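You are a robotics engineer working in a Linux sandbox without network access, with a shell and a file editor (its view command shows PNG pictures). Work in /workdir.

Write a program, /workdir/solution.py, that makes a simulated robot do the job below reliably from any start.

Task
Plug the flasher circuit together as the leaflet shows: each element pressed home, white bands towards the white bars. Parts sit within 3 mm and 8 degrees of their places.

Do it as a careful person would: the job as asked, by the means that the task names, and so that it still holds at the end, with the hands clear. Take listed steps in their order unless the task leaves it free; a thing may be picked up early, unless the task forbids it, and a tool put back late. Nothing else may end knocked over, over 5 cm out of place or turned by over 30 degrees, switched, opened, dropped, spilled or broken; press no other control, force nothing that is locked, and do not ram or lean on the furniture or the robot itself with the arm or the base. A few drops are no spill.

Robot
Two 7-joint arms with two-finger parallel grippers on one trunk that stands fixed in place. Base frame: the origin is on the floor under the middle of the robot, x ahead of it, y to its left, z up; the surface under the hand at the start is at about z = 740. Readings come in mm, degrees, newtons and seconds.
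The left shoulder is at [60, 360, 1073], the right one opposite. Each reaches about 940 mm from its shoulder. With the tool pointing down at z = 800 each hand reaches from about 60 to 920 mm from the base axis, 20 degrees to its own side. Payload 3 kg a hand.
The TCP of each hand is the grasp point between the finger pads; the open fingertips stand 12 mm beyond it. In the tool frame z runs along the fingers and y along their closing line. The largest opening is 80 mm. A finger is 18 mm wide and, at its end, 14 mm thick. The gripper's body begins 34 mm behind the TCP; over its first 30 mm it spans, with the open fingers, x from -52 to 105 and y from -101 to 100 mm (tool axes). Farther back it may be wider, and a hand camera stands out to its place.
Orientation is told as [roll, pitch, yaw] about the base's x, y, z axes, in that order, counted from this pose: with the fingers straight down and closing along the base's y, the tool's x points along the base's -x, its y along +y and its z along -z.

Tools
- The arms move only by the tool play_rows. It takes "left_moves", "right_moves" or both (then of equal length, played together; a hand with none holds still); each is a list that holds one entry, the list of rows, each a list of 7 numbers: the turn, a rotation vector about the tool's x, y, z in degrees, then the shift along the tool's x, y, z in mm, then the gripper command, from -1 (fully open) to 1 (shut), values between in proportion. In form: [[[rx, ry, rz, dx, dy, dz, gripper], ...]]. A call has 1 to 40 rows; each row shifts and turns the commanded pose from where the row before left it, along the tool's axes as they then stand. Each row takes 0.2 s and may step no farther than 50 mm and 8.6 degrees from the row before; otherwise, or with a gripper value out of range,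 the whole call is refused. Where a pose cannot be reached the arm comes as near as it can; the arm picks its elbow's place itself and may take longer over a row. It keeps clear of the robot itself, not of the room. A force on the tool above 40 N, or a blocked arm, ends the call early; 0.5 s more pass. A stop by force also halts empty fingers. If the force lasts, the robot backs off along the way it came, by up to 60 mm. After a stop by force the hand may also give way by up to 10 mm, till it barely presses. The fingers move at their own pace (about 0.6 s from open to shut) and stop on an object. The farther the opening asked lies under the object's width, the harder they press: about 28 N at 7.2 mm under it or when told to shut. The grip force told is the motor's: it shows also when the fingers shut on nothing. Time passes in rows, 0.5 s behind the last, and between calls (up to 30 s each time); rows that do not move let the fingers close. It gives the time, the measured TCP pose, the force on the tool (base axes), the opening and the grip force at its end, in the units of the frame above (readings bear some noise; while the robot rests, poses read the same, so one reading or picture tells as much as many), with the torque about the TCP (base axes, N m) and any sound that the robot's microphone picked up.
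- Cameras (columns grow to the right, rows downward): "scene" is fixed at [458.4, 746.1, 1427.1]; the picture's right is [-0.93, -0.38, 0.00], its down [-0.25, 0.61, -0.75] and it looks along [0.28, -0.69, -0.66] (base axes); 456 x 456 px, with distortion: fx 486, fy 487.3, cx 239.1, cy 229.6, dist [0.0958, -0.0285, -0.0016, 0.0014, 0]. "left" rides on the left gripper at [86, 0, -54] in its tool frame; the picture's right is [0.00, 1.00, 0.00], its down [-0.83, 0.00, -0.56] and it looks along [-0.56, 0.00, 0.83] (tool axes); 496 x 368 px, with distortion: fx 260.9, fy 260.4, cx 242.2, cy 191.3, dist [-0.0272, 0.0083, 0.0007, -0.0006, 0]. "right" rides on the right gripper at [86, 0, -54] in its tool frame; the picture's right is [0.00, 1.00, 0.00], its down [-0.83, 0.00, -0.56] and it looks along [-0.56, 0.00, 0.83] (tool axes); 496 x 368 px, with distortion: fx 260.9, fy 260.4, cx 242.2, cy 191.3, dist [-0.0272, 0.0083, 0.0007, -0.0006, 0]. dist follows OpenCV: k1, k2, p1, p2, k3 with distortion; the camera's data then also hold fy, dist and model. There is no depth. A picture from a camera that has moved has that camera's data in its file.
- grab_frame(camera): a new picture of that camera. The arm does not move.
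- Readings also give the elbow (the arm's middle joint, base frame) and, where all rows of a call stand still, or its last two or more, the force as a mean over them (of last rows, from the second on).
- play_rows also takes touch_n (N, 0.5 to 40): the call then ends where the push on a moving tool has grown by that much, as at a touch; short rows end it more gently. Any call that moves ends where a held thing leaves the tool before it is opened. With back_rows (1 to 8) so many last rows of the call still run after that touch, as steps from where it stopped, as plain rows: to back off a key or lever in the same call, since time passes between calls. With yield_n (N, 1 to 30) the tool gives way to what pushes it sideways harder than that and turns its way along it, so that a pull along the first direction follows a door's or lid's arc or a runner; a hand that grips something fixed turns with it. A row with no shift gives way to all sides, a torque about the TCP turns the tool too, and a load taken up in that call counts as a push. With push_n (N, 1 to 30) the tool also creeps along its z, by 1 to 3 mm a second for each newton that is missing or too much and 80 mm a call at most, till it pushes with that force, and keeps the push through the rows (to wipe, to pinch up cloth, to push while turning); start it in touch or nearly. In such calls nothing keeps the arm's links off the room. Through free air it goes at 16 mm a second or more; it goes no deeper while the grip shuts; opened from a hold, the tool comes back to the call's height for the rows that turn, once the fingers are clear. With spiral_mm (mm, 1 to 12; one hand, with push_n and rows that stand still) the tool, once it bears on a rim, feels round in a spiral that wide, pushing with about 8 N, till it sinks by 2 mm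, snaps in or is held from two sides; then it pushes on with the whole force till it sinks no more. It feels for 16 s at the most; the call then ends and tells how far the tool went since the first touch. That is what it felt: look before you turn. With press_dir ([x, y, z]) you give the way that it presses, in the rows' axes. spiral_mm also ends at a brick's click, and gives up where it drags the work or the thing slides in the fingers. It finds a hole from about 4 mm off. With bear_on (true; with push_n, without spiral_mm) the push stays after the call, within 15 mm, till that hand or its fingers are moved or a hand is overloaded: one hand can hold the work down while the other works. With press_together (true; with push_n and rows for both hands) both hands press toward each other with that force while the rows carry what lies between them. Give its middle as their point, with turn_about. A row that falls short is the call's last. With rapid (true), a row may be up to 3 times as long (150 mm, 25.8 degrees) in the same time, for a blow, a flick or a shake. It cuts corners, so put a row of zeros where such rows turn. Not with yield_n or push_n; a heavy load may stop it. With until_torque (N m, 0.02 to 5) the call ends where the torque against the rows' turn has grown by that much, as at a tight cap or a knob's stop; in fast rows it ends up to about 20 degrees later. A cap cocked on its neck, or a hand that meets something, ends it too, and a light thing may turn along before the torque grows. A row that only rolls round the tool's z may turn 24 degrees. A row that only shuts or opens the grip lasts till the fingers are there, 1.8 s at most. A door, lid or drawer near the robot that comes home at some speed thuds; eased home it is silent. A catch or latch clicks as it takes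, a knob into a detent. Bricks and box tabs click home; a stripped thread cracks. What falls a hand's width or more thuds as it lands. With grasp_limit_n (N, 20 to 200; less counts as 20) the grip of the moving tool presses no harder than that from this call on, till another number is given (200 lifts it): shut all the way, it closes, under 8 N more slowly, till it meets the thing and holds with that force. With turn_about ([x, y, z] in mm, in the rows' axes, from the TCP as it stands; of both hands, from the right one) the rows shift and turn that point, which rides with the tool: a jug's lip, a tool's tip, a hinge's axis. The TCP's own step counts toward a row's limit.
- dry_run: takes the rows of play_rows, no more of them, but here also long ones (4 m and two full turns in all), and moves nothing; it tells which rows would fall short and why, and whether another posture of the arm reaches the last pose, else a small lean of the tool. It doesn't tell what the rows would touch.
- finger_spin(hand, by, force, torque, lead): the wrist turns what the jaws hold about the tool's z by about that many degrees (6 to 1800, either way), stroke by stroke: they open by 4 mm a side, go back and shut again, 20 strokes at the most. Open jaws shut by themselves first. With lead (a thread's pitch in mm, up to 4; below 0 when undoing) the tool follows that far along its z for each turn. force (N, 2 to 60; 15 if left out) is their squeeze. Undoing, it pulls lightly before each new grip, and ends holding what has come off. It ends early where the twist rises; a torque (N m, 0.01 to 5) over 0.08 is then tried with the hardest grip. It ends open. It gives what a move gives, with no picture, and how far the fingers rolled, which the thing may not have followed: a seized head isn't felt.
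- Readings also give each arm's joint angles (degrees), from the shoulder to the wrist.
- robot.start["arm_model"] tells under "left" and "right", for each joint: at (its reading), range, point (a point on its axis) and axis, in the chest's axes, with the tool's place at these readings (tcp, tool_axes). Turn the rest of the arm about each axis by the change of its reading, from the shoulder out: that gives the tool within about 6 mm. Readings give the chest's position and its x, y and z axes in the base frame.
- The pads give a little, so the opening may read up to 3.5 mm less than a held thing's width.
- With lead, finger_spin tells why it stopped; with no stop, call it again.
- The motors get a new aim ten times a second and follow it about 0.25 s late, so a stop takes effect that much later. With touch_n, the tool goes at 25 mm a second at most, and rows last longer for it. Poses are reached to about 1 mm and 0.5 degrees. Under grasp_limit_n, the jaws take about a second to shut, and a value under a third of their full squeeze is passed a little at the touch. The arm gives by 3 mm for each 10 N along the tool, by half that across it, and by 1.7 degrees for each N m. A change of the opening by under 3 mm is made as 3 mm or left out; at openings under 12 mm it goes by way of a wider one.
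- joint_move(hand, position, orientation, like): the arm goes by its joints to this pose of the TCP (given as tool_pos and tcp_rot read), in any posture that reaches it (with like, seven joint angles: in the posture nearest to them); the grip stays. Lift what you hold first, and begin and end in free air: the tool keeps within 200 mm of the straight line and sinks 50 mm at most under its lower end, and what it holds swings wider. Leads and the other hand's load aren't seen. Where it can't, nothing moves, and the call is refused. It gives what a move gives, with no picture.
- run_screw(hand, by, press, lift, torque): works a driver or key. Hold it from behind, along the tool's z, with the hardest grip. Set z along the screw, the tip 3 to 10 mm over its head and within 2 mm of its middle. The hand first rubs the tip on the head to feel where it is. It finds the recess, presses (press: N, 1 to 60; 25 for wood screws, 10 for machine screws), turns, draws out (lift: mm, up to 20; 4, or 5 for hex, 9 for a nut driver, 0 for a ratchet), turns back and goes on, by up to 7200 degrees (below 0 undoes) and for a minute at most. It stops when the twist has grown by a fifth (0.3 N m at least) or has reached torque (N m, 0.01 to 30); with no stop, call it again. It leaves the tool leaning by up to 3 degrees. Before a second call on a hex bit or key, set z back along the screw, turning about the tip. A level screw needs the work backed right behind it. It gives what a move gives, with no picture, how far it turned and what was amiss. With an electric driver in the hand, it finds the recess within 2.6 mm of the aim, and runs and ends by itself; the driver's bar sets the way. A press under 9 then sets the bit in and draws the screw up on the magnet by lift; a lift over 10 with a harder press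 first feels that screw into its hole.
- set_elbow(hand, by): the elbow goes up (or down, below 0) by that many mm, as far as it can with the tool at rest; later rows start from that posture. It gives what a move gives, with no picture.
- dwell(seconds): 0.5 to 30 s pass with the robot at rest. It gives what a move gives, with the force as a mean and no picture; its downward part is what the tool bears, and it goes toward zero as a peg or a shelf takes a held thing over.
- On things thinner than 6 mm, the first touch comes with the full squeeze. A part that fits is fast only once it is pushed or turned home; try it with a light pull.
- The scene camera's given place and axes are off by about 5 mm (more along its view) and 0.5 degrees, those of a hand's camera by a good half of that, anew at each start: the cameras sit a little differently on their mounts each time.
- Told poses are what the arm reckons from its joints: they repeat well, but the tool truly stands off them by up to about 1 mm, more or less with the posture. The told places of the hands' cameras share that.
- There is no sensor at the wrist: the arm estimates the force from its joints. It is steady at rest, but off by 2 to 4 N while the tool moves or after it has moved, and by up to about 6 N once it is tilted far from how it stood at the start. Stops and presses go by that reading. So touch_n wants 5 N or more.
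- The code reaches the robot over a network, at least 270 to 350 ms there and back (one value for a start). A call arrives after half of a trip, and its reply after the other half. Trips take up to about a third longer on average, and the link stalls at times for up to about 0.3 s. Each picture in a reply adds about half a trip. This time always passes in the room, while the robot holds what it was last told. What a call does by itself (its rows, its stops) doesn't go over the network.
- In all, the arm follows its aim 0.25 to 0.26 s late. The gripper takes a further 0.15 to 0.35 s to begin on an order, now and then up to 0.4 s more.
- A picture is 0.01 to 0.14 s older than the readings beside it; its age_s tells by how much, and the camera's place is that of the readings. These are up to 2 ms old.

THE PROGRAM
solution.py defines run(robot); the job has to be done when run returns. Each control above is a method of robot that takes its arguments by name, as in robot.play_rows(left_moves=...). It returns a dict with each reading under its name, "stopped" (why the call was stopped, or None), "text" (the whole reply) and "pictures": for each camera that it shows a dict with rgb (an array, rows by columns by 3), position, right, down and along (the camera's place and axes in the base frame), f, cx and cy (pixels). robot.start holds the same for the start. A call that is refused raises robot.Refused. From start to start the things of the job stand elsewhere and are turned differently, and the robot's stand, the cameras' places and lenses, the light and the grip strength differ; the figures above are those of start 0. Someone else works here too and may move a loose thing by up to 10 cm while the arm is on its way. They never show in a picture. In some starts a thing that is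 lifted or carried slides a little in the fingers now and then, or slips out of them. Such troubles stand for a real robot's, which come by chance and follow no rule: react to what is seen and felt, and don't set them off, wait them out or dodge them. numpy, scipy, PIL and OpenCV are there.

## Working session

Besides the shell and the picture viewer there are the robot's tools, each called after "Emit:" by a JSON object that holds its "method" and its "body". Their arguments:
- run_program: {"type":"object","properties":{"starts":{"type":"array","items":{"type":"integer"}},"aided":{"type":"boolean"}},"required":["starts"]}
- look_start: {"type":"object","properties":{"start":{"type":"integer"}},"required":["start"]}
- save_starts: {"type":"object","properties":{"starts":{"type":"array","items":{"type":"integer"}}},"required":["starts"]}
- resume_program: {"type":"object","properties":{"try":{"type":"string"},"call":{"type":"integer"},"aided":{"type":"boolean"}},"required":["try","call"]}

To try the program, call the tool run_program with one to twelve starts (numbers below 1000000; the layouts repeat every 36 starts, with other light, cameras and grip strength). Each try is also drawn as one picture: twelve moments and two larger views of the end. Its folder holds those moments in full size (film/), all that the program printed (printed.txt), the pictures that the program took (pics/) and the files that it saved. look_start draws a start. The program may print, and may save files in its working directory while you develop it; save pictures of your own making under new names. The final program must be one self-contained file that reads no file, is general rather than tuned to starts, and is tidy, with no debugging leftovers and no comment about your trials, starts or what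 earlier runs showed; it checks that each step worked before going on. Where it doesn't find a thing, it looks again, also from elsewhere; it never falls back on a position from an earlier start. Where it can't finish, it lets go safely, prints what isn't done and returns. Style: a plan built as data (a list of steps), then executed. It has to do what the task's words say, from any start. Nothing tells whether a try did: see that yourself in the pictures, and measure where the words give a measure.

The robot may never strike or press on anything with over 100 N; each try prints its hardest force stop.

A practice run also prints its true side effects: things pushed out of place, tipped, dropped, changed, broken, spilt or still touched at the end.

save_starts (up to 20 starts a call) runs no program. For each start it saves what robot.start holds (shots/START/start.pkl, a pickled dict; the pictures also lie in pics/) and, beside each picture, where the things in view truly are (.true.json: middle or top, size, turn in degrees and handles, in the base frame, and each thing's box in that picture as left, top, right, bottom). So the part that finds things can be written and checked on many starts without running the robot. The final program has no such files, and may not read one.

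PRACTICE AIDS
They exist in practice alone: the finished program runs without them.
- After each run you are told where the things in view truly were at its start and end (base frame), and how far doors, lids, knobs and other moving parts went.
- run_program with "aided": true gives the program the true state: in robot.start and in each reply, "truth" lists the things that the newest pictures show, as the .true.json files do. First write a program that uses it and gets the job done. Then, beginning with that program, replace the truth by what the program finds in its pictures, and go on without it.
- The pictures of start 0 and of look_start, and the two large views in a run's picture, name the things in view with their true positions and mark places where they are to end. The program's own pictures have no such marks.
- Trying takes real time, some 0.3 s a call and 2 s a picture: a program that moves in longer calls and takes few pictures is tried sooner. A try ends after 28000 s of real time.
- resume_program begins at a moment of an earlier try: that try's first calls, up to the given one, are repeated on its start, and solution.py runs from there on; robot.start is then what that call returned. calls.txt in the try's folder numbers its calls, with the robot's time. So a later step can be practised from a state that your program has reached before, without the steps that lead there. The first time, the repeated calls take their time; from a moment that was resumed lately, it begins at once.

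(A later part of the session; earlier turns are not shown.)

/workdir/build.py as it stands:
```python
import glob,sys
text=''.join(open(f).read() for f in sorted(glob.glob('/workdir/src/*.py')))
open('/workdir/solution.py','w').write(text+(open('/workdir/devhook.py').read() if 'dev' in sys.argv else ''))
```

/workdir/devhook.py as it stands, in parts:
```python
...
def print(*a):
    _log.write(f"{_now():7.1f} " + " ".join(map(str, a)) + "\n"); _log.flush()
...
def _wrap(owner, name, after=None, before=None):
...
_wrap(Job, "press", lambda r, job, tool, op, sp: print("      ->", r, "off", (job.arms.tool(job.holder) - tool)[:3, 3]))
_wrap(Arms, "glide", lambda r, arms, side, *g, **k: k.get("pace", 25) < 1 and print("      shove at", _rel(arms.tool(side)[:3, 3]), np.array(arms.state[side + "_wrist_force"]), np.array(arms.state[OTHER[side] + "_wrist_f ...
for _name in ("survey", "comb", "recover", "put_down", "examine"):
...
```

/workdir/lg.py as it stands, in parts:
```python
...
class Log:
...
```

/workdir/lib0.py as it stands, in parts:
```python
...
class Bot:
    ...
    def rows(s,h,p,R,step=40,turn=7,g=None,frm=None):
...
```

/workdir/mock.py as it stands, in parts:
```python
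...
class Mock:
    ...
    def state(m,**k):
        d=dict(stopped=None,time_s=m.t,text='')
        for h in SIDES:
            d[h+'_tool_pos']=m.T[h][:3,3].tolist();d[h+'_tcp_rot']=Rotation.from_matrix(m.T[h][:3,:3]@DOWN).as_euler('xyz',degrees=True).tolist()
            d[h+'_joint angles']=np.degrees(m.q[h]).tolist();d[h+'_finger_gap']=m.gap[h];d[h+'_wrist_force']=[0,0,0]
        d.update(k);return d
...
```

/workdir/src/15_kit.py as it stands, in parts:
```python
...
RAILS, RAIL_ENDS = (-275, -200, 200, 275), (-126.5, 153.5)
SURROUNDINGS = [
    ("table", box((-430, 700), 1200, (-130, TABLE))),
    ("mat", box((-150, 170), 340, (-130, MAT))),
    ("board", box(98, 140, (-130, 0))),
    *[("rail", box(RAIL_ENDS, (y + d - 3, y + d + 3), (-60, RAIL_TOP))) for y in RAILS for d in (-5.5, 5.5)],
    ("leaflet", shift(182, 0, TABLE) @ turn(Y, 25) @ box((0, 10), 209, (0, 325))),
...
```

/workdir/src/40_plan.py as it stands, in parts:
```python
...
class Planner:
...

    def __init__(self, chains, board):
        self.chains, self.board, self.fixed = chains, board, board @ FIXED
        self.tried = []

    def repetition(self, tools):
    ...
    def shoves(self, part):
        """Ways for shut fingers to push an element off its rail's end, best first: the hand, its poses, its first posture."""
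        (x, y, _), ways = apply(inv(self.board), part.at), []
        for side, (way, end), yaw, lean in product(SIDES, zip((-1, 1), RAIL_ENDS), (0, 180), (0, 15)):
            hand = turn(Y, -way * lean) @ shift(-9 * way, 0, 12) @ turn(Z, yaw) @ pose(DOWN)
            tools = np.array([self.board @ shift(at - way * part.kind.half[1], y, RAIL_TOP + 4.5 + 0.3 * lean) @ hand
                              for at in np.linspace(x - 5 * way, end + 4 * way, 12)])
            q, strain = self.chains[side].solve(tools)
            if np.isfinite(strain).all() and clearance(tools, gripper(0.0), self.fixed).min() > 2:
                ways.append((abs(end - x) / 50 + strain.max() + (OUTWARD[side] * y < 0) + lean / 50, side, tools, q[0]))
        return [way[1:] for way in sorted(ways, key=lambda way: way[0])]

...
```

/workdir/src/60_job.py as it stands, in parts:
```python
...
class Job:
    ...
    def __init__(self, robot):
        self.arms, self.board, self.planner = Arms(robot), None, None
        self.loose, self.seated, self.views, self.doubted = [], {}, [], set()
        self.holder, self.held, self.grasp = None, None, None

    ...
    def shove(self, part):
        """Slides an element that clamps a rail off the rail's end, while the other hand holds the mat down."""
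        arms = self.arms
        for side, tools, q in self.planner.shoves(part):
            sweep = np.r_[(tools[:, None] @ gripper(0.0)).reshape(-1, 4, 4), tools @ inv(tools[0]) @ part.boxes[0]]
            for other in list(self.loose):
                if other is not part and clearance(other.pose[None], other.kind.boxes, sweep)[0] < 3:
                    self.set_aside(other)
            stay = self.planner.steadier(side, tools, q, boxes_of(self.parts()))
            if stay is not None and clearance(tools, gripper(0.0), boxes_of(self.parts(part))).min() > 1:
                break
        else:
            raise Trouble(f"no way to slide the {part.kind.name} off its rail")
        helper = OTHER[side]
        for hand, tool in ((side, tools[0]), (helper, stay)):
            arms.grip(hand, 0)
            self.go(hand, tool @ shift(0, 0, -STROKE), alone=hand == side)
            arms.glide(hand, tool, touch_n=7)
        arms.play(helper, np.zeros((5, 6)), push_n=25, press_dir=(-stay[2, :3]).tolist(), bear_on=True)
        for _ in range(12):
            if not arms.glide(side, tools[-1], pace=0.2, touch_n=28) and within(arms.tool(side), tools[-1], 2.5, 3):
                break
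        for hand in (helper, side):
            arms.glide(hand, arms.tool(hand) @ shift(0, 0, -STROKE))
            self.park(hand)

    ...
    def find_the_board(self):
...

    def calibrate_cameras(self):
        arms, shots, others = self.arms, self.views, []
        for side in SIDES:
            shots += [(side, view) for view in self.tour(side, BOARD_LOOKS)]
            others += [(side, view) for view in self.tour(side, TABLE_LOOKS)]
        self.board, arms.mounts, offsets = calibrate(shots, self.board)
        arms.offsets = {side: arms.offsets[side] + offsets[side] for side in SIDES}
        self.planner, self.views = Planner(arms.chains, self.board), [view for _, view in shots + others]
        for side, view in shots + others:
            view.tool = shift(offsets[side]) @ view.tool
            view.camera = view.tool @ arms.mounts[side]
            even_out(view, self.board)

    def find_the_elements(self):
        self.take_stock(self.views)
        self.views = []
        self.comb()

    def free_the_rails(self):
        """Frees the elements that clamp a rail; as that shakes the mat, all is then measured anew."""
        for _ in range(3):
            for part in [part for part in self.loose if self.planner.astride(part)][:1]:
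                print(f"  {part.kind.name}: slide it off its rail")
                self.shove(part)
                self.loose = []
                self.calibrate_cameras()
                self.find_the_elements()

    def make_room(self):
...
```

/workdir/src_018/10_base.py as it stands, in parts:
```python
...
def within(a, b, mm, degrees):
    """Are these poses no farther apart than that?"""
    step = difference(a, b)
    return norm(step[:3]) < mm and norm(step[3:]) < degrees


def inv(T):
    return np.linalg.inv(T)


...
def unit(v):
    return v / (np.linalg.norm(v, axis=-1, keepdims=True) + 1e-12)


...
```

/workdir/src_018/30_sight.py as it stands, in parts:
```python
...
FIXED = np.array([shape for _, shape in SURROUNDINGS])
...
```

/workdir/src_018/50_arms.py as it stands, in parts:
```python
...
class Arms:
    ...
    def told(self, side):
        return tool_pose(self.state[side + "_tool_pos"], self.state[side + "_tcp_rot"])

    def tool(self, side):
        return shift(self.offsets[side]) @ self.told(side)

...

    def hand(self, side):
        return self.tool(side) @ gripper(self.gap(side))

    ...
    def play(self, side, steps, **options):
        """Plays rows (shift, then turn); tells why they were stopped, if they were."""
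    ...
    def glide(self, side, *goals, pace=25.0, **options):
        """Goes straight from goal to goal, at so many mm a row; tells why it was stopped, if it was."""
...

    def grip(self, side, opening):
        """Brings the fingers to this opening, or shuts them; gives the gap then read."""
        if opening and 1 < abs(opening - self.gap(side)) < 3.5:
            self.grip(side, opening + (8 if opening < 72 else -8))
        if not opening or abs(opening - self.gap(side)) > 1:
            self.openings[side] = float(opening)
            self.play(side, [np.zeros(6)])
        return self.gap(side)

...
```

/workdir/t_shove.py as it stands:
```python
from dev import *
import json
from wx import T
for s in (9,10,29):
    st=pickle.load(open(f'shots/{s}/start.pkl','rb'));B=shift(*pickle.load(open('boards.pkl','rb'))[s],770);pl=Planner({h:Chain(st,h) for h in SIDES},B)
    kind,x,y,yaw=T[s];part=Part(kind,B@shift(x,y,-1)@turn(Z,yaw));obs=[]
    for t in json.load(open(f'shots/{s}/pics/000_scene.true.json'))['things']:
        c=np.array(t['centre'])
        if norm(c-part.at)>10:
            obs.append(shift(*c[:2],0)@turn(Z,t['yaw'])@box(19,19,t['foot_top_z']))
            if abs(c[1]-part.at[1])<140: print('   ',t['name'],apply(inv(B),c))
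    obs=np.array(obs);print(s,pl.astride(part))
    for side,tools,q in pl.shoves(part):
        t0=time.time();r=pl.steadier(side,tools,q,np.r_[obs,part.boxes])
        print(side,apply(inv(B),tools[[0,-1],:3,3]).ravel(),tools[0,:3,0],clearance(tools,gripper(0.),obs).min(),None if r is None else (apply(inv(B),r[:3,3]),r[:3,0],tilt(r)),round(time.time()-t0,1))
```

```bash
cd /workdir; python - <<'E'
import re
def sub(f,a,b,n=1):
    s=open(f).read();assert s.count(a)>=1,(f,a);open(f,'w').write(s.replace(a,b) if n==0 else s.replace(a,b,n))
sub('src/40_plan.py','''    def __init__(self, chains, board):
        self.chains, self.board, self.fixed = chains, board, board @ FIXED
        self.tried = []
''','''    def __init__(self, chains, board, origin=None):
        """The origin is where the board stood at first, if it has been shifted since."""
        self.chains, self.board, self.origin, self.tried = chains, board, board if origin is None else origin, []
        self.fixed = np.array([(board if name in ("mat", "board", "rail") else self.origin) @ shape for name, shape in SURROUNDINGS])
''')
sub('src/40_plan.py','(0, 180), (0, 15)):','(0, 180), (0, 4, 8, 15)):')
sub('src/40_plan.py','+ lean / 50, side','+ lean / 10, side')
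sub('src/50_arms.py','''    def hand(self, side):''','''    def force(self, side):
        return np.array(self.state[side + "_wrist_force"])

    def hand(self, side):''')
sub('src/50_arms.py','''    def grip(self, side, opening):''','''    def creep(self, side, way, rows, **options):
        """Shifts the hand evenly by this vector, in so many rows."""
        return self.play(side, np.tile(np.r_[way @ self.told(side)[:3, :3] / rows, 0, 0, 0], (rows, 1)), **options)

    def grip(self, side, opening):''')
sub('src/60_job.py','''        arms.play(helper, np.zeros((5, 6)), push_n=25, press_dir=(-stay[2, :3]).tolist(), bear_on=True)
        for _ in range(12):
            if not arms.glide(side, tools[-1], pace=0.2, touch_n=28) and within(arms.tool(side), tools[-1], 2.5, 3):
                break
''','''        way = unit((tools[-1] - tools[0])[:3, 3])
        for _ in range(70):
            rest, push = (tools[-1] - arms.tool(side))[:3, 3], -arms.force(side) @ way
            if arms.force(helper)[2] < 15:
                arms.creep(helper, -5 * way, 5, push_n=25, press_dir=(-stay[2, :3]).tolist(), bear_on=True)
            elif rest @ way < (-15 if push > 8 else 0):
                break
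            arms.creep(side, np.clip((35 - push) / 5, 0, 6) * way + 0.4 * (rest - rest @ way * way), 40)
''')
sub('src/60_job.py','''                self.loose = []
                self.calibrate_cameras()
                self.find_the_elements()
''','''                self.loose, origin = [], self.planner.origin
                self.find_the_board()
                self.calibrate_cameras(origin)
                self.find_the_elements()
''')
sub('src/60_job.py','def calibrate_cameras(self):','def calibrate_cameras(self, origin=None):')
sub('src/60_job.py','Planner(arms.chains, self.board), [view','Planner(arms.chains, self.board, origin), [view')
sub('devhook.py','''_wrap(Arms, "glide", lambda r, arms, side, *g, **k: k.get("pace", 25) < 1 and print(''','''_wrap(Arms, "creep", lambda r, arms, side, *g, **k: not k and print(''')
E
python build.py; python t_shove.py 2>&1 | grep -v "^   " | cut -c1-230
```

```text
9 True
left [ 42.  275.    6.5 139.5 275.    6.5] [-1.  0.  0.] 6.49999999999941 (array([-128.1 ,  152.08,  -10.11]), array([-0.  , -0.97, -0.26]), np.float64(24.8142169045923)) 0.2
left [ 42.  275.    6.5 139.5 275.    6.5] [ 1. -0.  0.] 6.49999999999941 (array([-128.1 ,  152.08,  -10.11]), array([-0.  , -0.97, -0.26]), np.float64(24.8142169045923)) 0.2
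left [ 41.18 275.     7.04 138.68 275.     7.04] [-1.    0.   -0.07] 6.444383472604706 (array([-128.1 ,  152.08,  -10.11]), array([-0.  , -0.97, -0.26]), np.float64(24.8142169045923)) 0.1
left [ 41.18 275.     7.04 138.68 275.     7.04] [ 1.   -0.    0.07] 6.444383472604706 (array([-128.1 ,  152.08,  -10.11]), array([-0.  , -0.97, -0.26]), np.float64(24.8142169045923)) 0.2
left [ 40.42 275.     7.53 137.92 275.     7.53] [-0.99  0.   -0.14] 6.394884182717693 (array([-128.1 ,  152.08,  -10.11]), array([-0.  , -0.97, -0.26]), np.float64(24.8142169045923)) 0.2
left [ 40.42 275.     7.53 137.92 275.     7.53] [ 0.99 -0.    0.14] 6.394884182717693 (array([-128.1 ,  152.08,  -10.11]), array([-0.  , -0.97, -0.26]), np.float64(24.8142169045923)) 0.2
left [ 39.2  275.     8.26 136.7  275.     8.26] [-0.97  0.   -0.26] 6.341257188153559 (array([-128.1 ,  152.08,  -10.11]), array([-0.  , -0.97, -0.26]), np.float64(24.8142169045923)) 0.2
left [ 39.2  275.     8.26 136.7  275.     8.26] [ 0.97 -0.    0.26] 6.341257188153559 (array([-128.1 ,  152.08,  -10.11]), array([-0.  , -0.97, -0.26]), np.float64(24.8142169045923)) 0.2
left [  88.   275.     6.5 -112.5  275.     6.5] [-1.  0.  0.] -18.499999999998202 None 0.2
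left [  88.   275.     6.5 -112.5  275.     6.5] [ 1. -0.  0.] -18.499999999998202 None 0.2
left [  88.82  275.      7.04 -111.68  275.      7.04] [-1.    0.    0.07] -18.555616527393127 None 0.2
left [  88.82  275.      7.04 -111.68  275.      7.04] [ 1.   -0.   -0.07] -18.555616527393127 None 0.2
left [  89.58  275.      7.53 -110.92  275.      7.53] [-0.99  0.    0.14] -18.60511581728015 None 0.2
left [  89.58  275.      7.53 -110.92  275.      7.53] [ 0.99 -0.   -0.14] -18.60511581728015 None 0.2
left [  90.8   275.      8.26 -109.7   275.      8.26] [-0.97  0.    0.26] -18.658742811844284 None 0.2
left [  90.8   275.      8.26 -109.7   275.      8.26] [ 0.97 -0.   -0.26] -18.658742811844284 None 0.2
10 True
right [  35.  -200.     6.5  139.5 -200.     6.5] [-1.  0.  0.] -18.99999999999747 (array([-138.  , -158.  ,  -10.61]), array([-0.  , -0.87,  0.5 ]), np.float64(29.999999999999993)) 0.1
right [  34.18 -200.      7.04  138.68 -200.      7.04] [-1.    0.   -0.07] -18.99999999999747 (array([-128.1 , -125.08,  -10.11]), array([ 0.  ,  0.97, -0.26]), np.float64(24.8142169045923)) 0.1
right [  33.42 -200.      7.53  137.92 -200.      7.53] [-0.99  0.   -0.14] -18.999999999997463 (array([-128.1 , -113.08,  -10.11]), array([ 0.  ,  0.97, -0.26]), np.float64(24.8142169045923)) 0.1
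right [  32.2  -200.      8.26  136.7  -200.      8.26] [ 0.97 -0.    0.26] -18.99999999999747 (array([-128.1 , -113.08,  -10.11]), array([-0.66,  0.62, -0.42]), np.float64(24.8142169045923)) 0.1
right [  32.2  -200.      8.26  136.7  -200.      8.26] [-0.97  0.   -0.26] -18.99999999999747 (array([-128.1 , -113.08,  -10.11]), array([-0.66,  0.62, -0.42]), np.float64(24.8142169045923)) 0.1
right [  81.  -200.     6.5 -112.5 -200.     6.5] [ 1. -0.  0.] 0.5000000000001847 None 0.2
right [  81.  -200.     6.5 -112.5 -200.     6.5] [-1.  0.  0.] 0.5000000000001847 None 0.2
right [  81.82 -200.      7.04 -111.68 -200.      7.04] [ 1.   -0.   -0.07] 0.44438347260596345 None 0.2
right [  81.82 -200.      7.04 -111.68 -200.      7.04] [-1.    0.    0.07] 0.44438347260596345 None 0.2
right [  82.58 -200.      7.53 -110.92 -200.      7.53] [ 0.99 -0.   -0.14] 0.3948841827189433 None 0.2
right [  82.58 -200.      7.53 -110.92 -200.      7.53] [-0.99  0.    0.14] 0.3948841827189433 None 0.2
right [  83.8  -200.      8.26 -109.7  -200.      8.26] [ 0.97 -0.   -0.26] 0.34125718815480965 None 0.2
right [  83.8  -200.      8.26 -109.7  -200.      8.26] [-0.97  0.    0.26] 0.34125718815480965 None 0.2
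29 True
right [  57.18 -200.      7.04  138.68 -200.      7.04] [-1.    0.   -0.07] 10.0 (array([-138.  , -158.  ,  -10.61]), array([-0.  , -0.87,  0.5 ]), np.float64(29.999999999999993)) 0.1
right [  56.42 -200.      7.53  137.92 -200.      7.53] [-0.99  0.   -0.14] 10.0 (array([-138.  , -146.  ,  -10.61]), array([-0.  , -0.87,  0.5 ]), np.float64(29.999999999999993)) 0.1
right [  55.2  -200.      8.26  136.7  -200.      8.26] [-0.97  0.   -0.26] 10.0 (array([-142.1 , -125.08,  -10.11]), array([-0.66,  0.62, -0.42]), np.float64(24.8142169045923)) 0.1
right [  55.2  -200.      8.26  136.7  -200.      8.26] [ 0.97 -0.    0.26] 10.0 (array([-142.1 , -125.08,  -10.11]), array([-0.66,  0.62, -0.42]), np.float64(24.8142169045923)) 0.1
right [ 104.  -200.     6.5 -112.5 -200.     6.5] [-1.  0.  0.] -18.227270702020455 None 0.2
right [ 104.  -200.     6.5 -112.5 -200.     6.5] [ 1. -0.  0.] -18.227270702020455 None 0.2
right [ 104.82 -200.      7.04 -111.68 -200.      7.04] [-1.    0.    0.07] -18.99999999999747 None 0.2
right [ 104.82 -200.      7.04 -111.68 -200.      7.04] [ 1.   -0.   -0.07] -18.999999999997474 None 0.2
right [ 105.58 -200.      7.53 -110.92 -200.      7.53] [-0.99  0.    0.14] -18.99999999999747 None 0.2
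```

```bash
cd /workdir; python build.py dev; echo 'PLAN[:] = PLAN[:4]' >> solution.py
```

```text
(no output)
```

Emit:
{"method": "run_program", "body": {"starts": [9,10,29]}}

```text
start 9: the program ran to its end; ended at 605 s after 195 calls; force stops 0; side effects: none; picture: runs/029_start9/film.png
truly, at the start (base frame, mm): supply block middle [622.0, 191.0, 764.0], turned -3.0 degrees; fuse element middle [626.0, -275.0, 766.0], turned 90.0 degrees; key element middle [507.0, 119.0, 755.0], turned -144.0 degrees; diode element middle [594.0, -423.0, 749.0], turned 0.0 degrees; small resistor element middle [514.0, 22.0, 755.0], turned 162.0 degrees; small resistor element middle [680.0, -242.0, 755.0], turned 93.0 degrees; large resistor element middle [779.0, 80.0, 755.0], turned 135.0 degrees; large resistor element middle [638.0, -321.0, 755.0], turned -89.0 degrees; red lamp element middle [458.0, -385.0, 749.0], turned -59.0 degrees; green lamp element middle [626.0, 125.0, 768.0], turned -90.0 degrees; capacitor element middle [715.0, 200.0, 768.0], turned 89.0 degrees; capacitor element middle [753.0, -244.0, 755.0], turned 85.0 degrees; transistor element middle [787.0, -400.0, 755.0], turned -83.0 degrees; transistor element middle [792.0, -163.0, 755.0], turned 84.0 degrees; link plug middle [682.0, 236.0, 752.0], turned -81.0 degrees; link plug middle [428.0, -214.0, 746.0], turned 137.0 degrees
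truly, at the end (base frame, mm): supply block middle [630.0, 191.0, 764.0], turned -4.0 degrees; fuse element middle [628.0, -273.0, 766.0], turned 89.0 degrees; key element middle [514.0, 121.0, 755.0], turned -145.0 degrees; diode element middle [594.0, -423.0, 749.0], turned 0.0 degrees; small resistor element middle [519.0, 24.0, 755.0], turned 161.0 degrees; small resistor element middle [682.0, -242.0, 755.0], turned 92.0 degrees; large resistor element middle [786.0, 79.0, 755.0], turned 134.0 degrees; large resistor element middle [639.0, -320.0, 755.0], turned -90.0 degrees; red lamp element middle [458.0, -385.0, 749.0], turned -59.0 degrees; green lamp element middle [633.0, 126.0, 768.0], turned -91.0 degrees; capacitor element middle [889.0, 160.0, 749.0], turned 126.0 degrees; capacitor element middle [755.0, -244.0, 755.0], turned 84.0 degrees; transistor element middle [787.0, -401.0, 755.0], turned -84.0 degrees; transistor element middle [795.0, -164.0, 755.0], turned 84.0 degrees; link plug middle [691.0, 237.0, 752.0], turned -81.0 degrees; link plug middle [428.0, -214.0, 746.0], turned 137.0 degrees
=

start 10: the program ran to its end; ended at 696 s after 229 calls; force stops 0; side effects: none; picture: runs/029_start10/film.png
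truly, at the start (base frame, mm): supply block middle [702.0, 213.0, 760.0], turned -65.0 degrees; fuse element middle [708.0, -225.0, 766.0], turned -179.0 degrees; key element middle [522.0, -56.0, 755.0], turned -79.0 degrees; diode element middle [652.0, -272.0, 755.0], turned 6.0 degrees; small resistor element middle [480.0, 271.0, 752.0], turned -180.0 degrees; small resistor element middle [789.0, -147.0, 755.0], turned -146.0 degrees; large resistor element middle [793.0, 170.0, 765.0], turned -133.0 degrees; large resistor element middle [738.0, -360.0, 755.0], turned -107.0 degrees; red lamp element middle [583.0, -189.0, 755.0], turned -139.0 degrees; green lamp element middle [698.0, 147.0, 755.0], turned -5.0 degrees; capacitor element middle [598.0, 214.0, 755.0], turned 12.0 degrees; capacitor element middle [768.0, -225.0, 767.0], turned 0.0 degrees; transistor element middle [832.0, -348.0, 753.0], turned 0.0 degrees; transistor element middle [788.0, 117.0, 755.0], turned -99.0 degrees; link plug middle [806.0, 302.0, 752.0], turned -64.0 degrees; link plug middle [472.0, -155.0, 746.0], turned 179.0 degrees
truly, at the end (base frame, mm): supply block middle [706.0, 216.0, 758.0], turned -65.0 degrees; fuse element middle [819.0, -223.0, 756.0], turned -179.0 degrees; key element middle [530.0, -57.0, 755.0], turned -78.0 degrees; diode element middle [661.0, -272.0, 755.0], turned 7.0 degrees; small resistor element middle [483.0, 270.0, 752.0], turned -179.0 degrees; large resistor element middle [798.0, 172.0, 765.0], turned -132.0 degrees; large resistor element middle [749.0, -359.0, 755.0], turned -107.0 degrees; red lamp element middle [591.0, -190.0, 755.0], turned -139.0 degrees; green lamp element middle [703.0, 147.0, 755.0], turned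 -4.0 degrees; capacitor element middle [603.0, 214.0, 755.0], turned 13.0 degrees; capacitor element middle [441.0, 62.0, 749.0], turned -28.0 degrees; transistor element middle [841.0, -347.0, 753.0], turned 1.0 degrees; transistor element middle [793.0, 118.0, 755.0], turned -99.0 degrees; link plug middle [809.0, 304.0, 752.0], turned -64.0 degrees; link plug middle [472.0, -155.0, 746.0], turned 179.0 degrees; folded club t-shirt middle [614.0, 437.0, 771.0], turned -89.0 degrees
=

start 29: the program ran to its end; ended at 475 s after 165 calls; force stops 0; side effects: none; picture: runs/029_start29/film.png
truly, at the start (base frame, mm): supply block middle [887.0, 283.0, 759.0], turned -107.0 degrees; fuse element middle [676.0, -175.0, 766.0], turned 90.0 degrees; key element middle [551.0, 252.0, 755.0], turned 34.0 degrees; diode element middle [831.0, -295.0, 755.0], turned -100.0 degrees; small resistor element middle [464.0, 10.0, 749.0], turned -25.0 degrees; small resistor element middle [781.0, -175.0, 765.0], turned -1.0 degrees; large resistor element middle [835.0, 182.0, 755.0], turned 97.0 degrees; large resistor element middle [740.0, -305.0, 755.0], turned -95.0 degrees; red lamp element middle [487.0, -233.0, 749.0], turned 13.0 degrees; green lamp element middle [676.0, 225.0, 768.0], turned -90.0 degrees; capacitor element middle [674.0, 266.0, 755.0], turned -150.0 degrees; capacitor element middle [833.0, 73.0, 755.0], turned -89.0 degrees; transistor element middle [690.0, -318.0, 754.0], turned -90.0 degrees; transistor element middle [794.0, 255.0, 755.0], turned -100.0 degrees; link plug middle [853.0, 338.0, 752.0], turned -7.0 degrees; link plug middle [543.0, -21.0, 750.0], turned 23.0 degrees
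truly, at the end (base frame, mm): supply block middle [887.0, 283.0, 759.0], turned -107.0 degrees; fuse element middle [682.0, -175.0, 766.0], turned 90.0 degrees; key element middle [554.0, 252.0, 755.0], turned 34.0 degrees; diode element middle [838.0, -293.0, 755.0], turned -100.0 degrees; small resistor element middle [464.0, 10.0, 749.0], turned -25.0 degrees; small resistor element middle [864.0, -173.0, 761.0], turned 0.0 degrees; large resistor element middle [838.0, 183.0, 755.0], turned 97.0 degrees; large resistor element middle [748.0, -304.0, 755.0], turned -94.0 degrees; red lamp element middle [487.0, -233.0, 749.0], turned 13.0 degrees; green lamp element middle [679.0, 225.0, 768.0], turned -90.0 degrees; capacitor element middle [677.0, 267.0, 755.0], turned -150.0 degrees; capacitor element middle [837.0, 75.0, 755.0], turned -88.0 degrees; transistor element middle [696.0, -319.0, 754.0], turned -90.0 degrees; transistor element middle [796.0, 256.0, 755.0], turned -98.0 degrees; link plug middle [855.0, 340.0, 752.0], turned -7.0 degrees; link plug middle [548.0, -22.0, 750.0], turned 23.0 degrees
=
```

```bash
cd /workdir; for s in 9 10 29; do echo == $s; grep "shove at" runs/029_start$s/log.txt | awk 'NR%4==1' | cut -c1-110;  grep "shove at" runs/029_start$s/log.txt | tail -n 4| cut -c1-110; grep -v "shove at" runs/029_start$s/log.txt | sed -n '/slide it/,$p' | cut -c1-200; done
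```

```text
== 9
  167.2       shove at [ 45.7 274.8   6.5] [0.9 1.2 0.7] [ 2.6 -7.2 24.7]
  202.8       shove at [ 57.7 274.    4.8] [-11.    0.5  -2.7] [ 7.8 -4.4 23.6]
  238.3       shove at [ 70.4 274.1   4.5] [-28.1  -6.9   4.4] [ 8.4 -1.9 23.6]
  273.8       shove at [ 82.7 273.9   4.3] [-21.4   2.4   3.5] [ 8.9 -2.1 24.3]
  309.3       shove at [ 98.  273.8   4. ] [-27.5  -4.4   3.8] [ 9.2 -1.8 25.4]
  344.8       shove at [111.  274.4   4.1] [-22.3   2.4   1.8] [11.4  0.1 24.5]
  380.4       shove at [123.6 275.2   3.9] [-25.7   9.4   4.1] [11.3  0.8 24.6]
  415.9       shove at [135.4 274.7   3.7] [-20.6   0.5  -1.1] [ 9.9  0.3 25.1]
  407.0       shove at [131.6 275.    4. ] [-17.6   1.3  -1.9] [11.3  1.6 23.6]
  415.9       shove at [135.4 274.7   3.7] [-20.6   0.5  -1.1] [ 9.9  0.3 25.1]
  424.7       shove at [139.4 274.3   3.8] [-23.7   6.    2.5] [11.3  0.6 24.2]
  433.6       shove at [150.6 275.6   7. ] [-1.6  1.1 -0.7] [ 9.7  0.1 25.2]
  134.6   capacitor: slide it off its rail
  137.8       shut left 0.0
  148.0       shut right 0.0
  156.5       play right stopped: stopped in row 3 (right hand): the force on the tool changed by as much as was asked; the commanded pose now lies on the row's line, as far along as the tool got hear
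  158.3       press 25 None heard None | None | z 760.8 [ 2.9 -7.6 24.7]
  541.1 board [654.6 -74.4 770.4] -0.89 {'left': array([-0.3, -0.2, -0.2]), 'right': array([0.3, 0.2, 0.1])}
  541.1     search 16 -> [('red l', [-191.0, -314.0, -21.0], 1.39, 0.48), ('green', [-25.0, 200.0, -1.0], 1.51, 0.69), ('diode', [-56.0, -354.0, -21.0], 1.11, 0.31), ('suppl', [-28.0, 263.0, -0.0], 1.
  541.1     examine
  566.9       fit capacitor v[63, 64, 65] [232.5 238.6 -21. ] s1.10 m0.33
  566.9     examine
  584.6       fit fuse v[66, 67, 68] [ -23.9 -199.8   -0.4] s0.61 m0.27
  584.6     examine
  601.5       fit link v[69, 70, 71] [-220.  -138.3  -24. ] s0.66 m0.66
  601.5     comb
  604.8 Not done: link at (80, -45), link at (-78, -45), yellow resistor at (48, 25), yellow resistor at (48, -115), orange resistor at (48, -22), orange resistor at (48, -68), capacitor at (-22, -10)
  604.8 END wall 1125 cpu 41
== 10
  231.5       shove at [  38.9 -199.7    7. ] [-0.3  1.1  1.1] [ 0.6 -0.5 24.2]
  267.2       shove at [  48.  -199.4    3.8] [-13.   -0.8  -4.4] [ 1.1  0.2 25.9]
  302.9       shove at [  60.9 -198.8    4.4] [-13.4  -0.5  -2.1] [ 3.9 -1.6 25.7]
  338.5       shove at [  74.8 -198.5    3.1] [-21.4  -0.4  -0.9] [ 6.4 -2.4 24.2]
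  374.1       shove at [  90.9 -198.8    3. ] [-29.1  -4.9   3.9] [10.1 -4.9 21.5]
  409.9       shove at [ 103.5 -199.     3.3] [-23.6  -0.7   2.9] [ 9.2 -2.8 25.5]
  445.6       shove at [ 119.2 -198.9    2.9] [-25.3   0.    2.6] [ 9.9 -3.  25.3]
  481.2       shove at [ 131.9 -199.     3. ] [-23.9   0.5   2.4] [10.3 -2.7 25.1]
  516.8       shove at [ 154.9 -199.1    7.4] [0.4 2.4 0.9] [10.7 -3.5 25.1]
  490.1       shove at [ 135.7 -199.     2.9] [-22.6   1.5   1. ] [10.4 -3.  25. ]
  499.0       shove at [ 139.8 -199.4    2.7] [-20.3   0.9  -1.5] [10.8 -3.  24.7]
  507.9       shove at [ 144.3 -199.5    3.1] [-20.7  -0.8   1.3] [10.7 -3.  24.7]
  516.8       shove at [ 154.9 -199.1    7.4] [0.4 2.4 0.9] [10.7 -3.5 25.1]
  137.9   fuse: slide it off its rail
  137.9   capacitor, right hand: pick, pass, lay
  137.9     pick [ 117.9 -199.8   -0.6] up[ 0. -0.  1.] (1, 0, -1, 0) w18.0 open28 rough=False cost0.1 tilt1
  150.6       refit/pick capacitor v[35] d[ 0.6 -0.3  0.   0.3  0.2  0.6] s1.03 m-0.07
  156.4       shut right 17.2
  158.2     pass (0, 240, 1, 0)
  174.2       refit/check_hold capacitor v[36, 37] d[-0.7 -0.  -0.2 -0.2 -0.5 -0.3] s0.85 m0.44
  181.8       shut left 35.3
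  188.8     lay [-210.2   84.6  -20.2] up[0. 1. 0.]
  197.2       refit/lay capacitor v[38] d[ 0.  -0.5  0.8  0.   0.2 -0.5] s1.37 m0.24
  199.4       shut right 0.0
  211.9       shut left 0.0
  220.7       play left stopped: stopped in row 3 (left hand): the force on the tool changed by as much as was asked; the commanded pose now lies on the row's line, as far along as the tool got heard 
  222.6       press 25 None heard None | None | z 760.8 [ 0.7 -0.4 24.5]
  621.7 board [656.8 -24.5 770.1] 0.52 {'left': array([ 0.1,  0.3, -0.1]), 'right': array([-0.1, -0.3,  0. ])}
  621.7     search 16 -> [('red l', [-68.0, -167.0, -15.0], 1.14, 0.49), ('green', [49.0, 172.0, -15.0], 1.29, 0.44), ('diode', [3.0, -252.0, -15.0], 1.2, 0.51), ('suppl', [53.0, 235.0, -7.0], 1.22, 0
  621.7     examine
  651.0       fit transistor v[67, 68, 69] [ 183.  -322.7  -17.6] s0.95 m0.44
  651.0     comb
  670.8       refit/take_stock green lamp v[72, 70] d[-0.4  0.4 -0.  -0.2  1.2  0.6] s1.33 m0.62
  670.8       refit/take_stock supply v[70, 72, 71] d[ 0.6  0.4 -0.3 -0.  -0.9 -0.4] s1.02 m0.57
  670.8       refit/take_stock transistor v[71, 72, 70] d[ 0.7  0.1  0.4 -0.1  1.2 -0.5] s0.72 m0.41
  670.8       refit/take_stock orange resistor v[71, 72, 70] d[-0.   0.3 -0.2 -0.3  0.   0.4] s1.13 m0.22
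  670.8       refit/take_stock link v[70, 71, 72] d[ 0.  -0.5 -0.7  0.2  0.6  0.4] s0.91 m0.69
  670.8     search 1 -> []
  690.5       refit/take_stock transistor v[73, 74, 75] d[-0.2  0.5  0.4 -0.4 -0.6  0.3] s1.11 m0.43
  690.5       refit/take_stock orange resistor v[75, 73] d[ 0.9  0.5 -0.   0.3  1.3 -0.2] s0.91 m0.32
  690.5       refit/take_stock yellow resistor v[75, 74, 73] d[ 0.1 -0.5  0.4  0.1  0.4  0. ] s1.16 m0.32
  690.5     search 1 -> [('fuse', [164.0, -200.0, -13.0], 0.73, 0.68)]
  695.8 Not done: link at (80, -45), link at (-78, -45), yellow resistor at (48, 25), yellow resistor at (48, -115), orange resistor at (48, -22), orange resistor at (48, -68), capacitor at (-22, -10)
  695.8 END wall 1376 cpu 44
== 29
  147.5       shove at [  61.1 -199.8    7.3] [ 0.6  1.  -0.9] [ 1.7  0.1 24.9]
  182.8       shove at [  70.3 -197.6    4.8] [-25.1 -10.1   5.8] [ 5.3 -2.9 23.8]
  218.2       shove at [  84.5 -199.     7.9] [-14.6  -1.4  -0.3] [ 6.5 -2.8 24.4]
  253.5       shove at [  97.8 -199.2    6.1] [-21.6   5.7  -1.7] [ 7.3 -2.2 24.9]
  288.8       shove at [ 113.5 -199.2    7.1] [-21.3  -1.8  -3.8] [ 8.8 -3.1 25.2]
  324.2       shove at [ 126.4 -198.8    8.8] [-15.4  -0.6  -4. ] [10.3 -3.6 24.9]
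  359.6       shove at [ 149.1 -199.    11.6] [-7.3 -6.7  7.2] [10.8 -3.  24.8]
  333.1       shove at [ 130.2 -199.8    8.7] [-18.5  -2.6  -3.1] [10.4 -2.9 25. ]
  341.9       shove at [ 134.3 -199.4    8.9] [-19.8  -0.1  -3.4] [11.2 -3.3 24.7]
  350.7       shove at [ 139.9 -196.    14.1] [-14.8   1.8   2.2] [11.7 -3.6 24.1]
  359.6       shove at [ 149.1 -199.    11.6] [-7.3 -6.7  7.2] [10.8 -3.  24.8]
  114.5   yellow resistor: slide it off its rail
  117.6       shut right 0.0
  130.2       shut left 0.0
  138.7       press 25 None heard None | None | z 760.8 [ 1.9  0.1 24.5]
  459.8 board [704.9  25.3 770. ] 0.38 {'left': array([-0. , -0.5,  0.1]), 'right': array([ 0. ,  0.5, -0.1])}
  459.8     search 16 -> [('red l', [-218.0, -256.0, -20.0], 1.2, 0.5), ('green', [-25.0, 200.0, -0.0], 1.5, 0.64), ('diode', [126.0, -319.0, -15.0], 1.08, 0.55), ('suppl', [187.0, 255.0, -5.0], 0.73,
  459.8     comb
  474.8 Not done: link at (80, -45), link at (-78, -45), yellow resistor at (48, 25), yellow resistor at (48, -115), orange resistor at (48, -22), orange resistor at (48, -68), capacitor at (-22, -10)
  474.8 END wall 932 cpu 34
```

View /workdir/runs/029_start9/film.png

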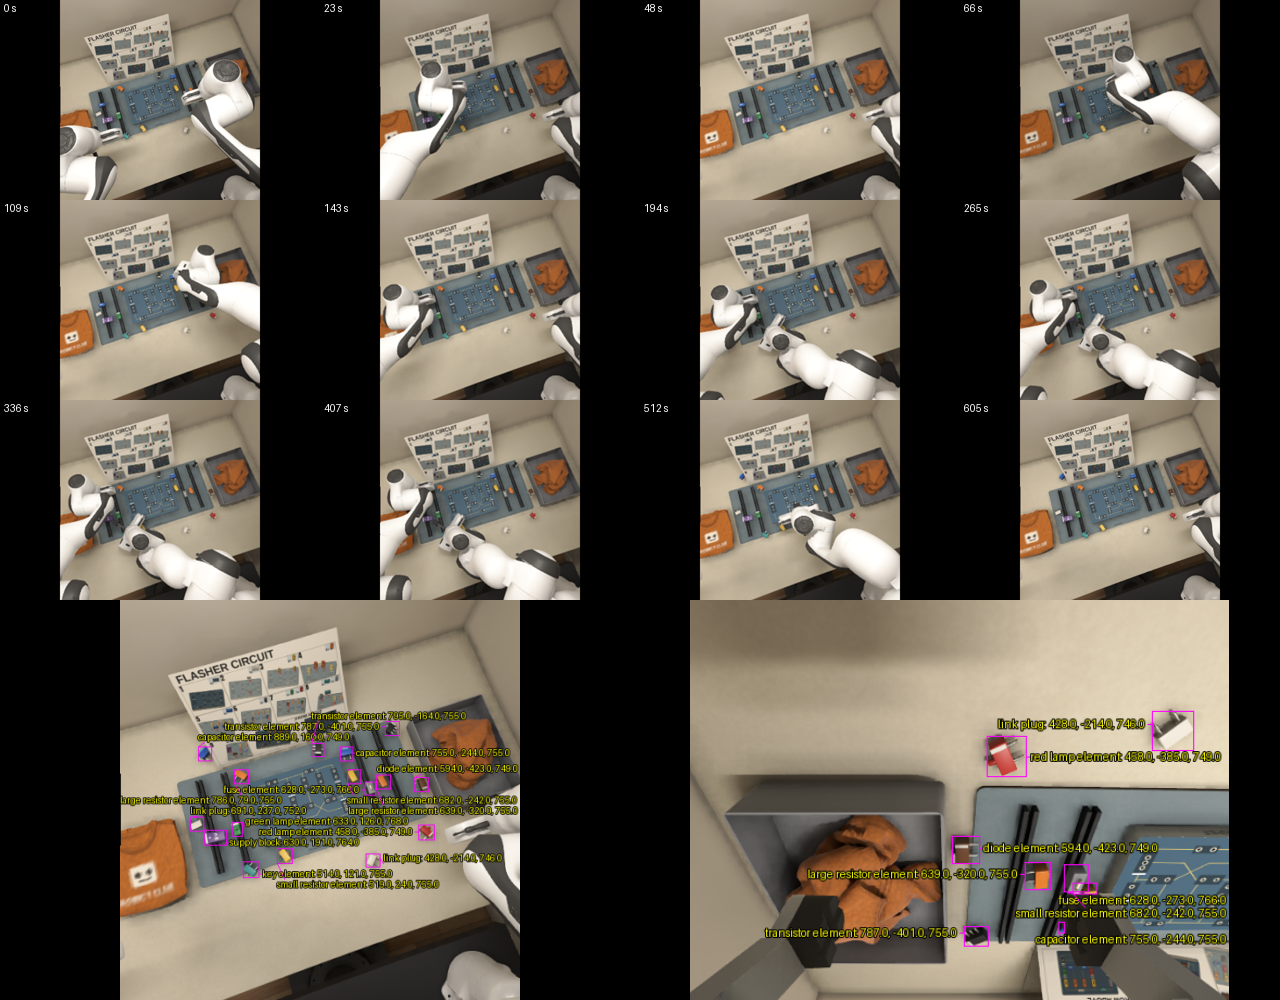

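```bash
cd /workdir; export OMP_NUM_THREADS=1; cat lg.py | head -30; cat > t.py <<'E'
from lg import *
for r in ('029_start9','029_start10','029_start29','028_start9','028_start10'):
    L=Log(r)
    for f in L.fits:
        if f[1]=='fit':
            P=f[7];rel=inv(L.board)@P
            if abs(rel[1,0])>0.95 and abs(rel[1,3]-np.array(RAILS)).min()<8: print(r,round(f[0]),f[3],rel[:3,3].round(),rel[2,:3].round(2),round(f[8],2),round(f[9],2))
E
python t.py
```

```text
from dev import *
class Log:
    def __init__(s,run):
        s.views={};s.fits=[];f=open(f'/workdir/runs/{run}/log.pkl','rb');s.png={};s.raw={}
        while True:
            try: r=pickle.load(f)
            except EOFError: break
            if r[1]=='view': s.raw[r[2]]=dict(r[3],t=r[0]);s.png[r[2]]=r[4]
            elif r[1]=='cal':
                s.board,s.mounts,s.offsets=r[2:5]
                for i,t,c in r[5]: s.raw[i].update(tool=t,camera=c)
            else: s.fits.append(r)
        if not hasattr(s,'board'):
            cf=f'/workdir/runs/{run}/cal2.pkl'
            def raw(i):
                v=View.__new__(View);vars(v).update(s.raw[i]);v.rgb=cv2.imdecode(np.frombuffer(s.png[i],np.uint8),1);return v
            if not os.path.exists(cf): pickle.dump(calibrate([(s.raw[i]['side'],raw(i)) for i in (1,2,3,4,5,6,7,16,17,18,19,20)],find_board([raw(1),raw(2)])),open(cf,'wb'))
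            s.board,s.mounts,s.offsets=pickle.load(open(cf,'rb'))
            for i in range(1,29): r=s.raw[i];r['tool']=shift(s.offsets[r['side']])@r['tool'];r['camera']=r['tool']@s.mounts[r['side']]
    def v(s,i):
        if i not in s.views:
            v=View.__new__(View);vars(v).update(s.raw[i]);v.rgb=cv2.imdecode(np.frombuffer(s.png[i],np.uint8),1);even_out(v,s.board);s.views[i]=v
        return s.views[i]
    def of(s,i): return [r for r in s.fits if i in r[2]]
def kind_of(n): return next(k for k in KINDS if k.name==n)
def show(L,i,half=None,k=2,boxes=True,centre=None):
    v=L.v(i);R=L.of(i);bs=[]
    if R:
        r=R[-1];T=r[-3];bs=list(T@kind_of(r[3]).boxes[:1]);centre=T[:3,3] if centre is None else centre
    return wire(v,bs if boxes else [],centre if half else None,half or 60,k,text=f'{i} t{v.t:.0f}')
029_start9 89 capacitor [ 57. 275.  -1.] [-0.06 -0.04  1.  ] 1.1 0.3
029_start10 92 fuse [  49. -201.    0.] [0.02 0.03 1.  ] 0.83 0.4
029_start10 622 fuse [ 166. -199.   -9.] [-0.01  0.76  0.65] 0.32 0.51
029_start10 622 fuse [ 166. -199.   -9.] [0.06 0.76 0.65] 0.36 0.5
029_start10 690 fuse [ 164. -200.  -13.] [0.01 0.95 0.31] 0.73 0.68
029_start29 85 yellow resistor [  75. -201.   -0.] [0.   0.02 1.  ] 1.35 0.41
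029_start29 460 yellow resistor [ 163. -199.   -7.] [-0.   -0.75  0.66] 1.01 0.4
028_start9 86 capacitor [ 48. 274.  -0.] [0.   0.04 1.  ] 1.1 0.21
028_start9 385 capacitor [ 82. 274.  -1.] [0.03 0.04 1.  ] 1.11 0.22
028_start9 654 capacitor [108. 275.  -1.] [0.03 0.07 1.  ] 1.11 0.22
028_start9 941 capacitor [140. 275.  -1.] [-0.02 -0.04  1.  ] 1.04 0.03
028_start9 969 capacitor [139. 276.  -1.] [0.02 1.   0.03] 1.1 0.04
028_start10 92 fuse [  42. -199.   -0.] [0.02 0.05 1.  ] 0.83 0.34
028_start10 414 fuse [  67. -199.   -1.] [0.01 0.04 1.  ] 0.78 0.38
028_start10 690 fuse [ 104. -200.   -0.] [-0.    0.04  1.  ] 0.72 0.53
028_start10 736 fuse [ 104. -200.   -1.] [0.02 0.01 1.  ] 0.89 0.19
028_start10 979 fuse [ 135. -200.   -1.] [-0.   -0.06  1.  ] 0.65 0.33
028_start10 1025 fuse [ 135. -200.   -1.] [-0.   -0.01  1.  ] 0.92 0.03
```

```bash
cd /workdir; python build.py dev; rm -rf src_030; cp -r src src_030; tail -n 3 solution.py
```

```text
        print(_tb.format_exc())
    print("END wall", round(_tm.time() - _t0), "cpu", round(_tm.process_time()))
    builtins.print("=")
```

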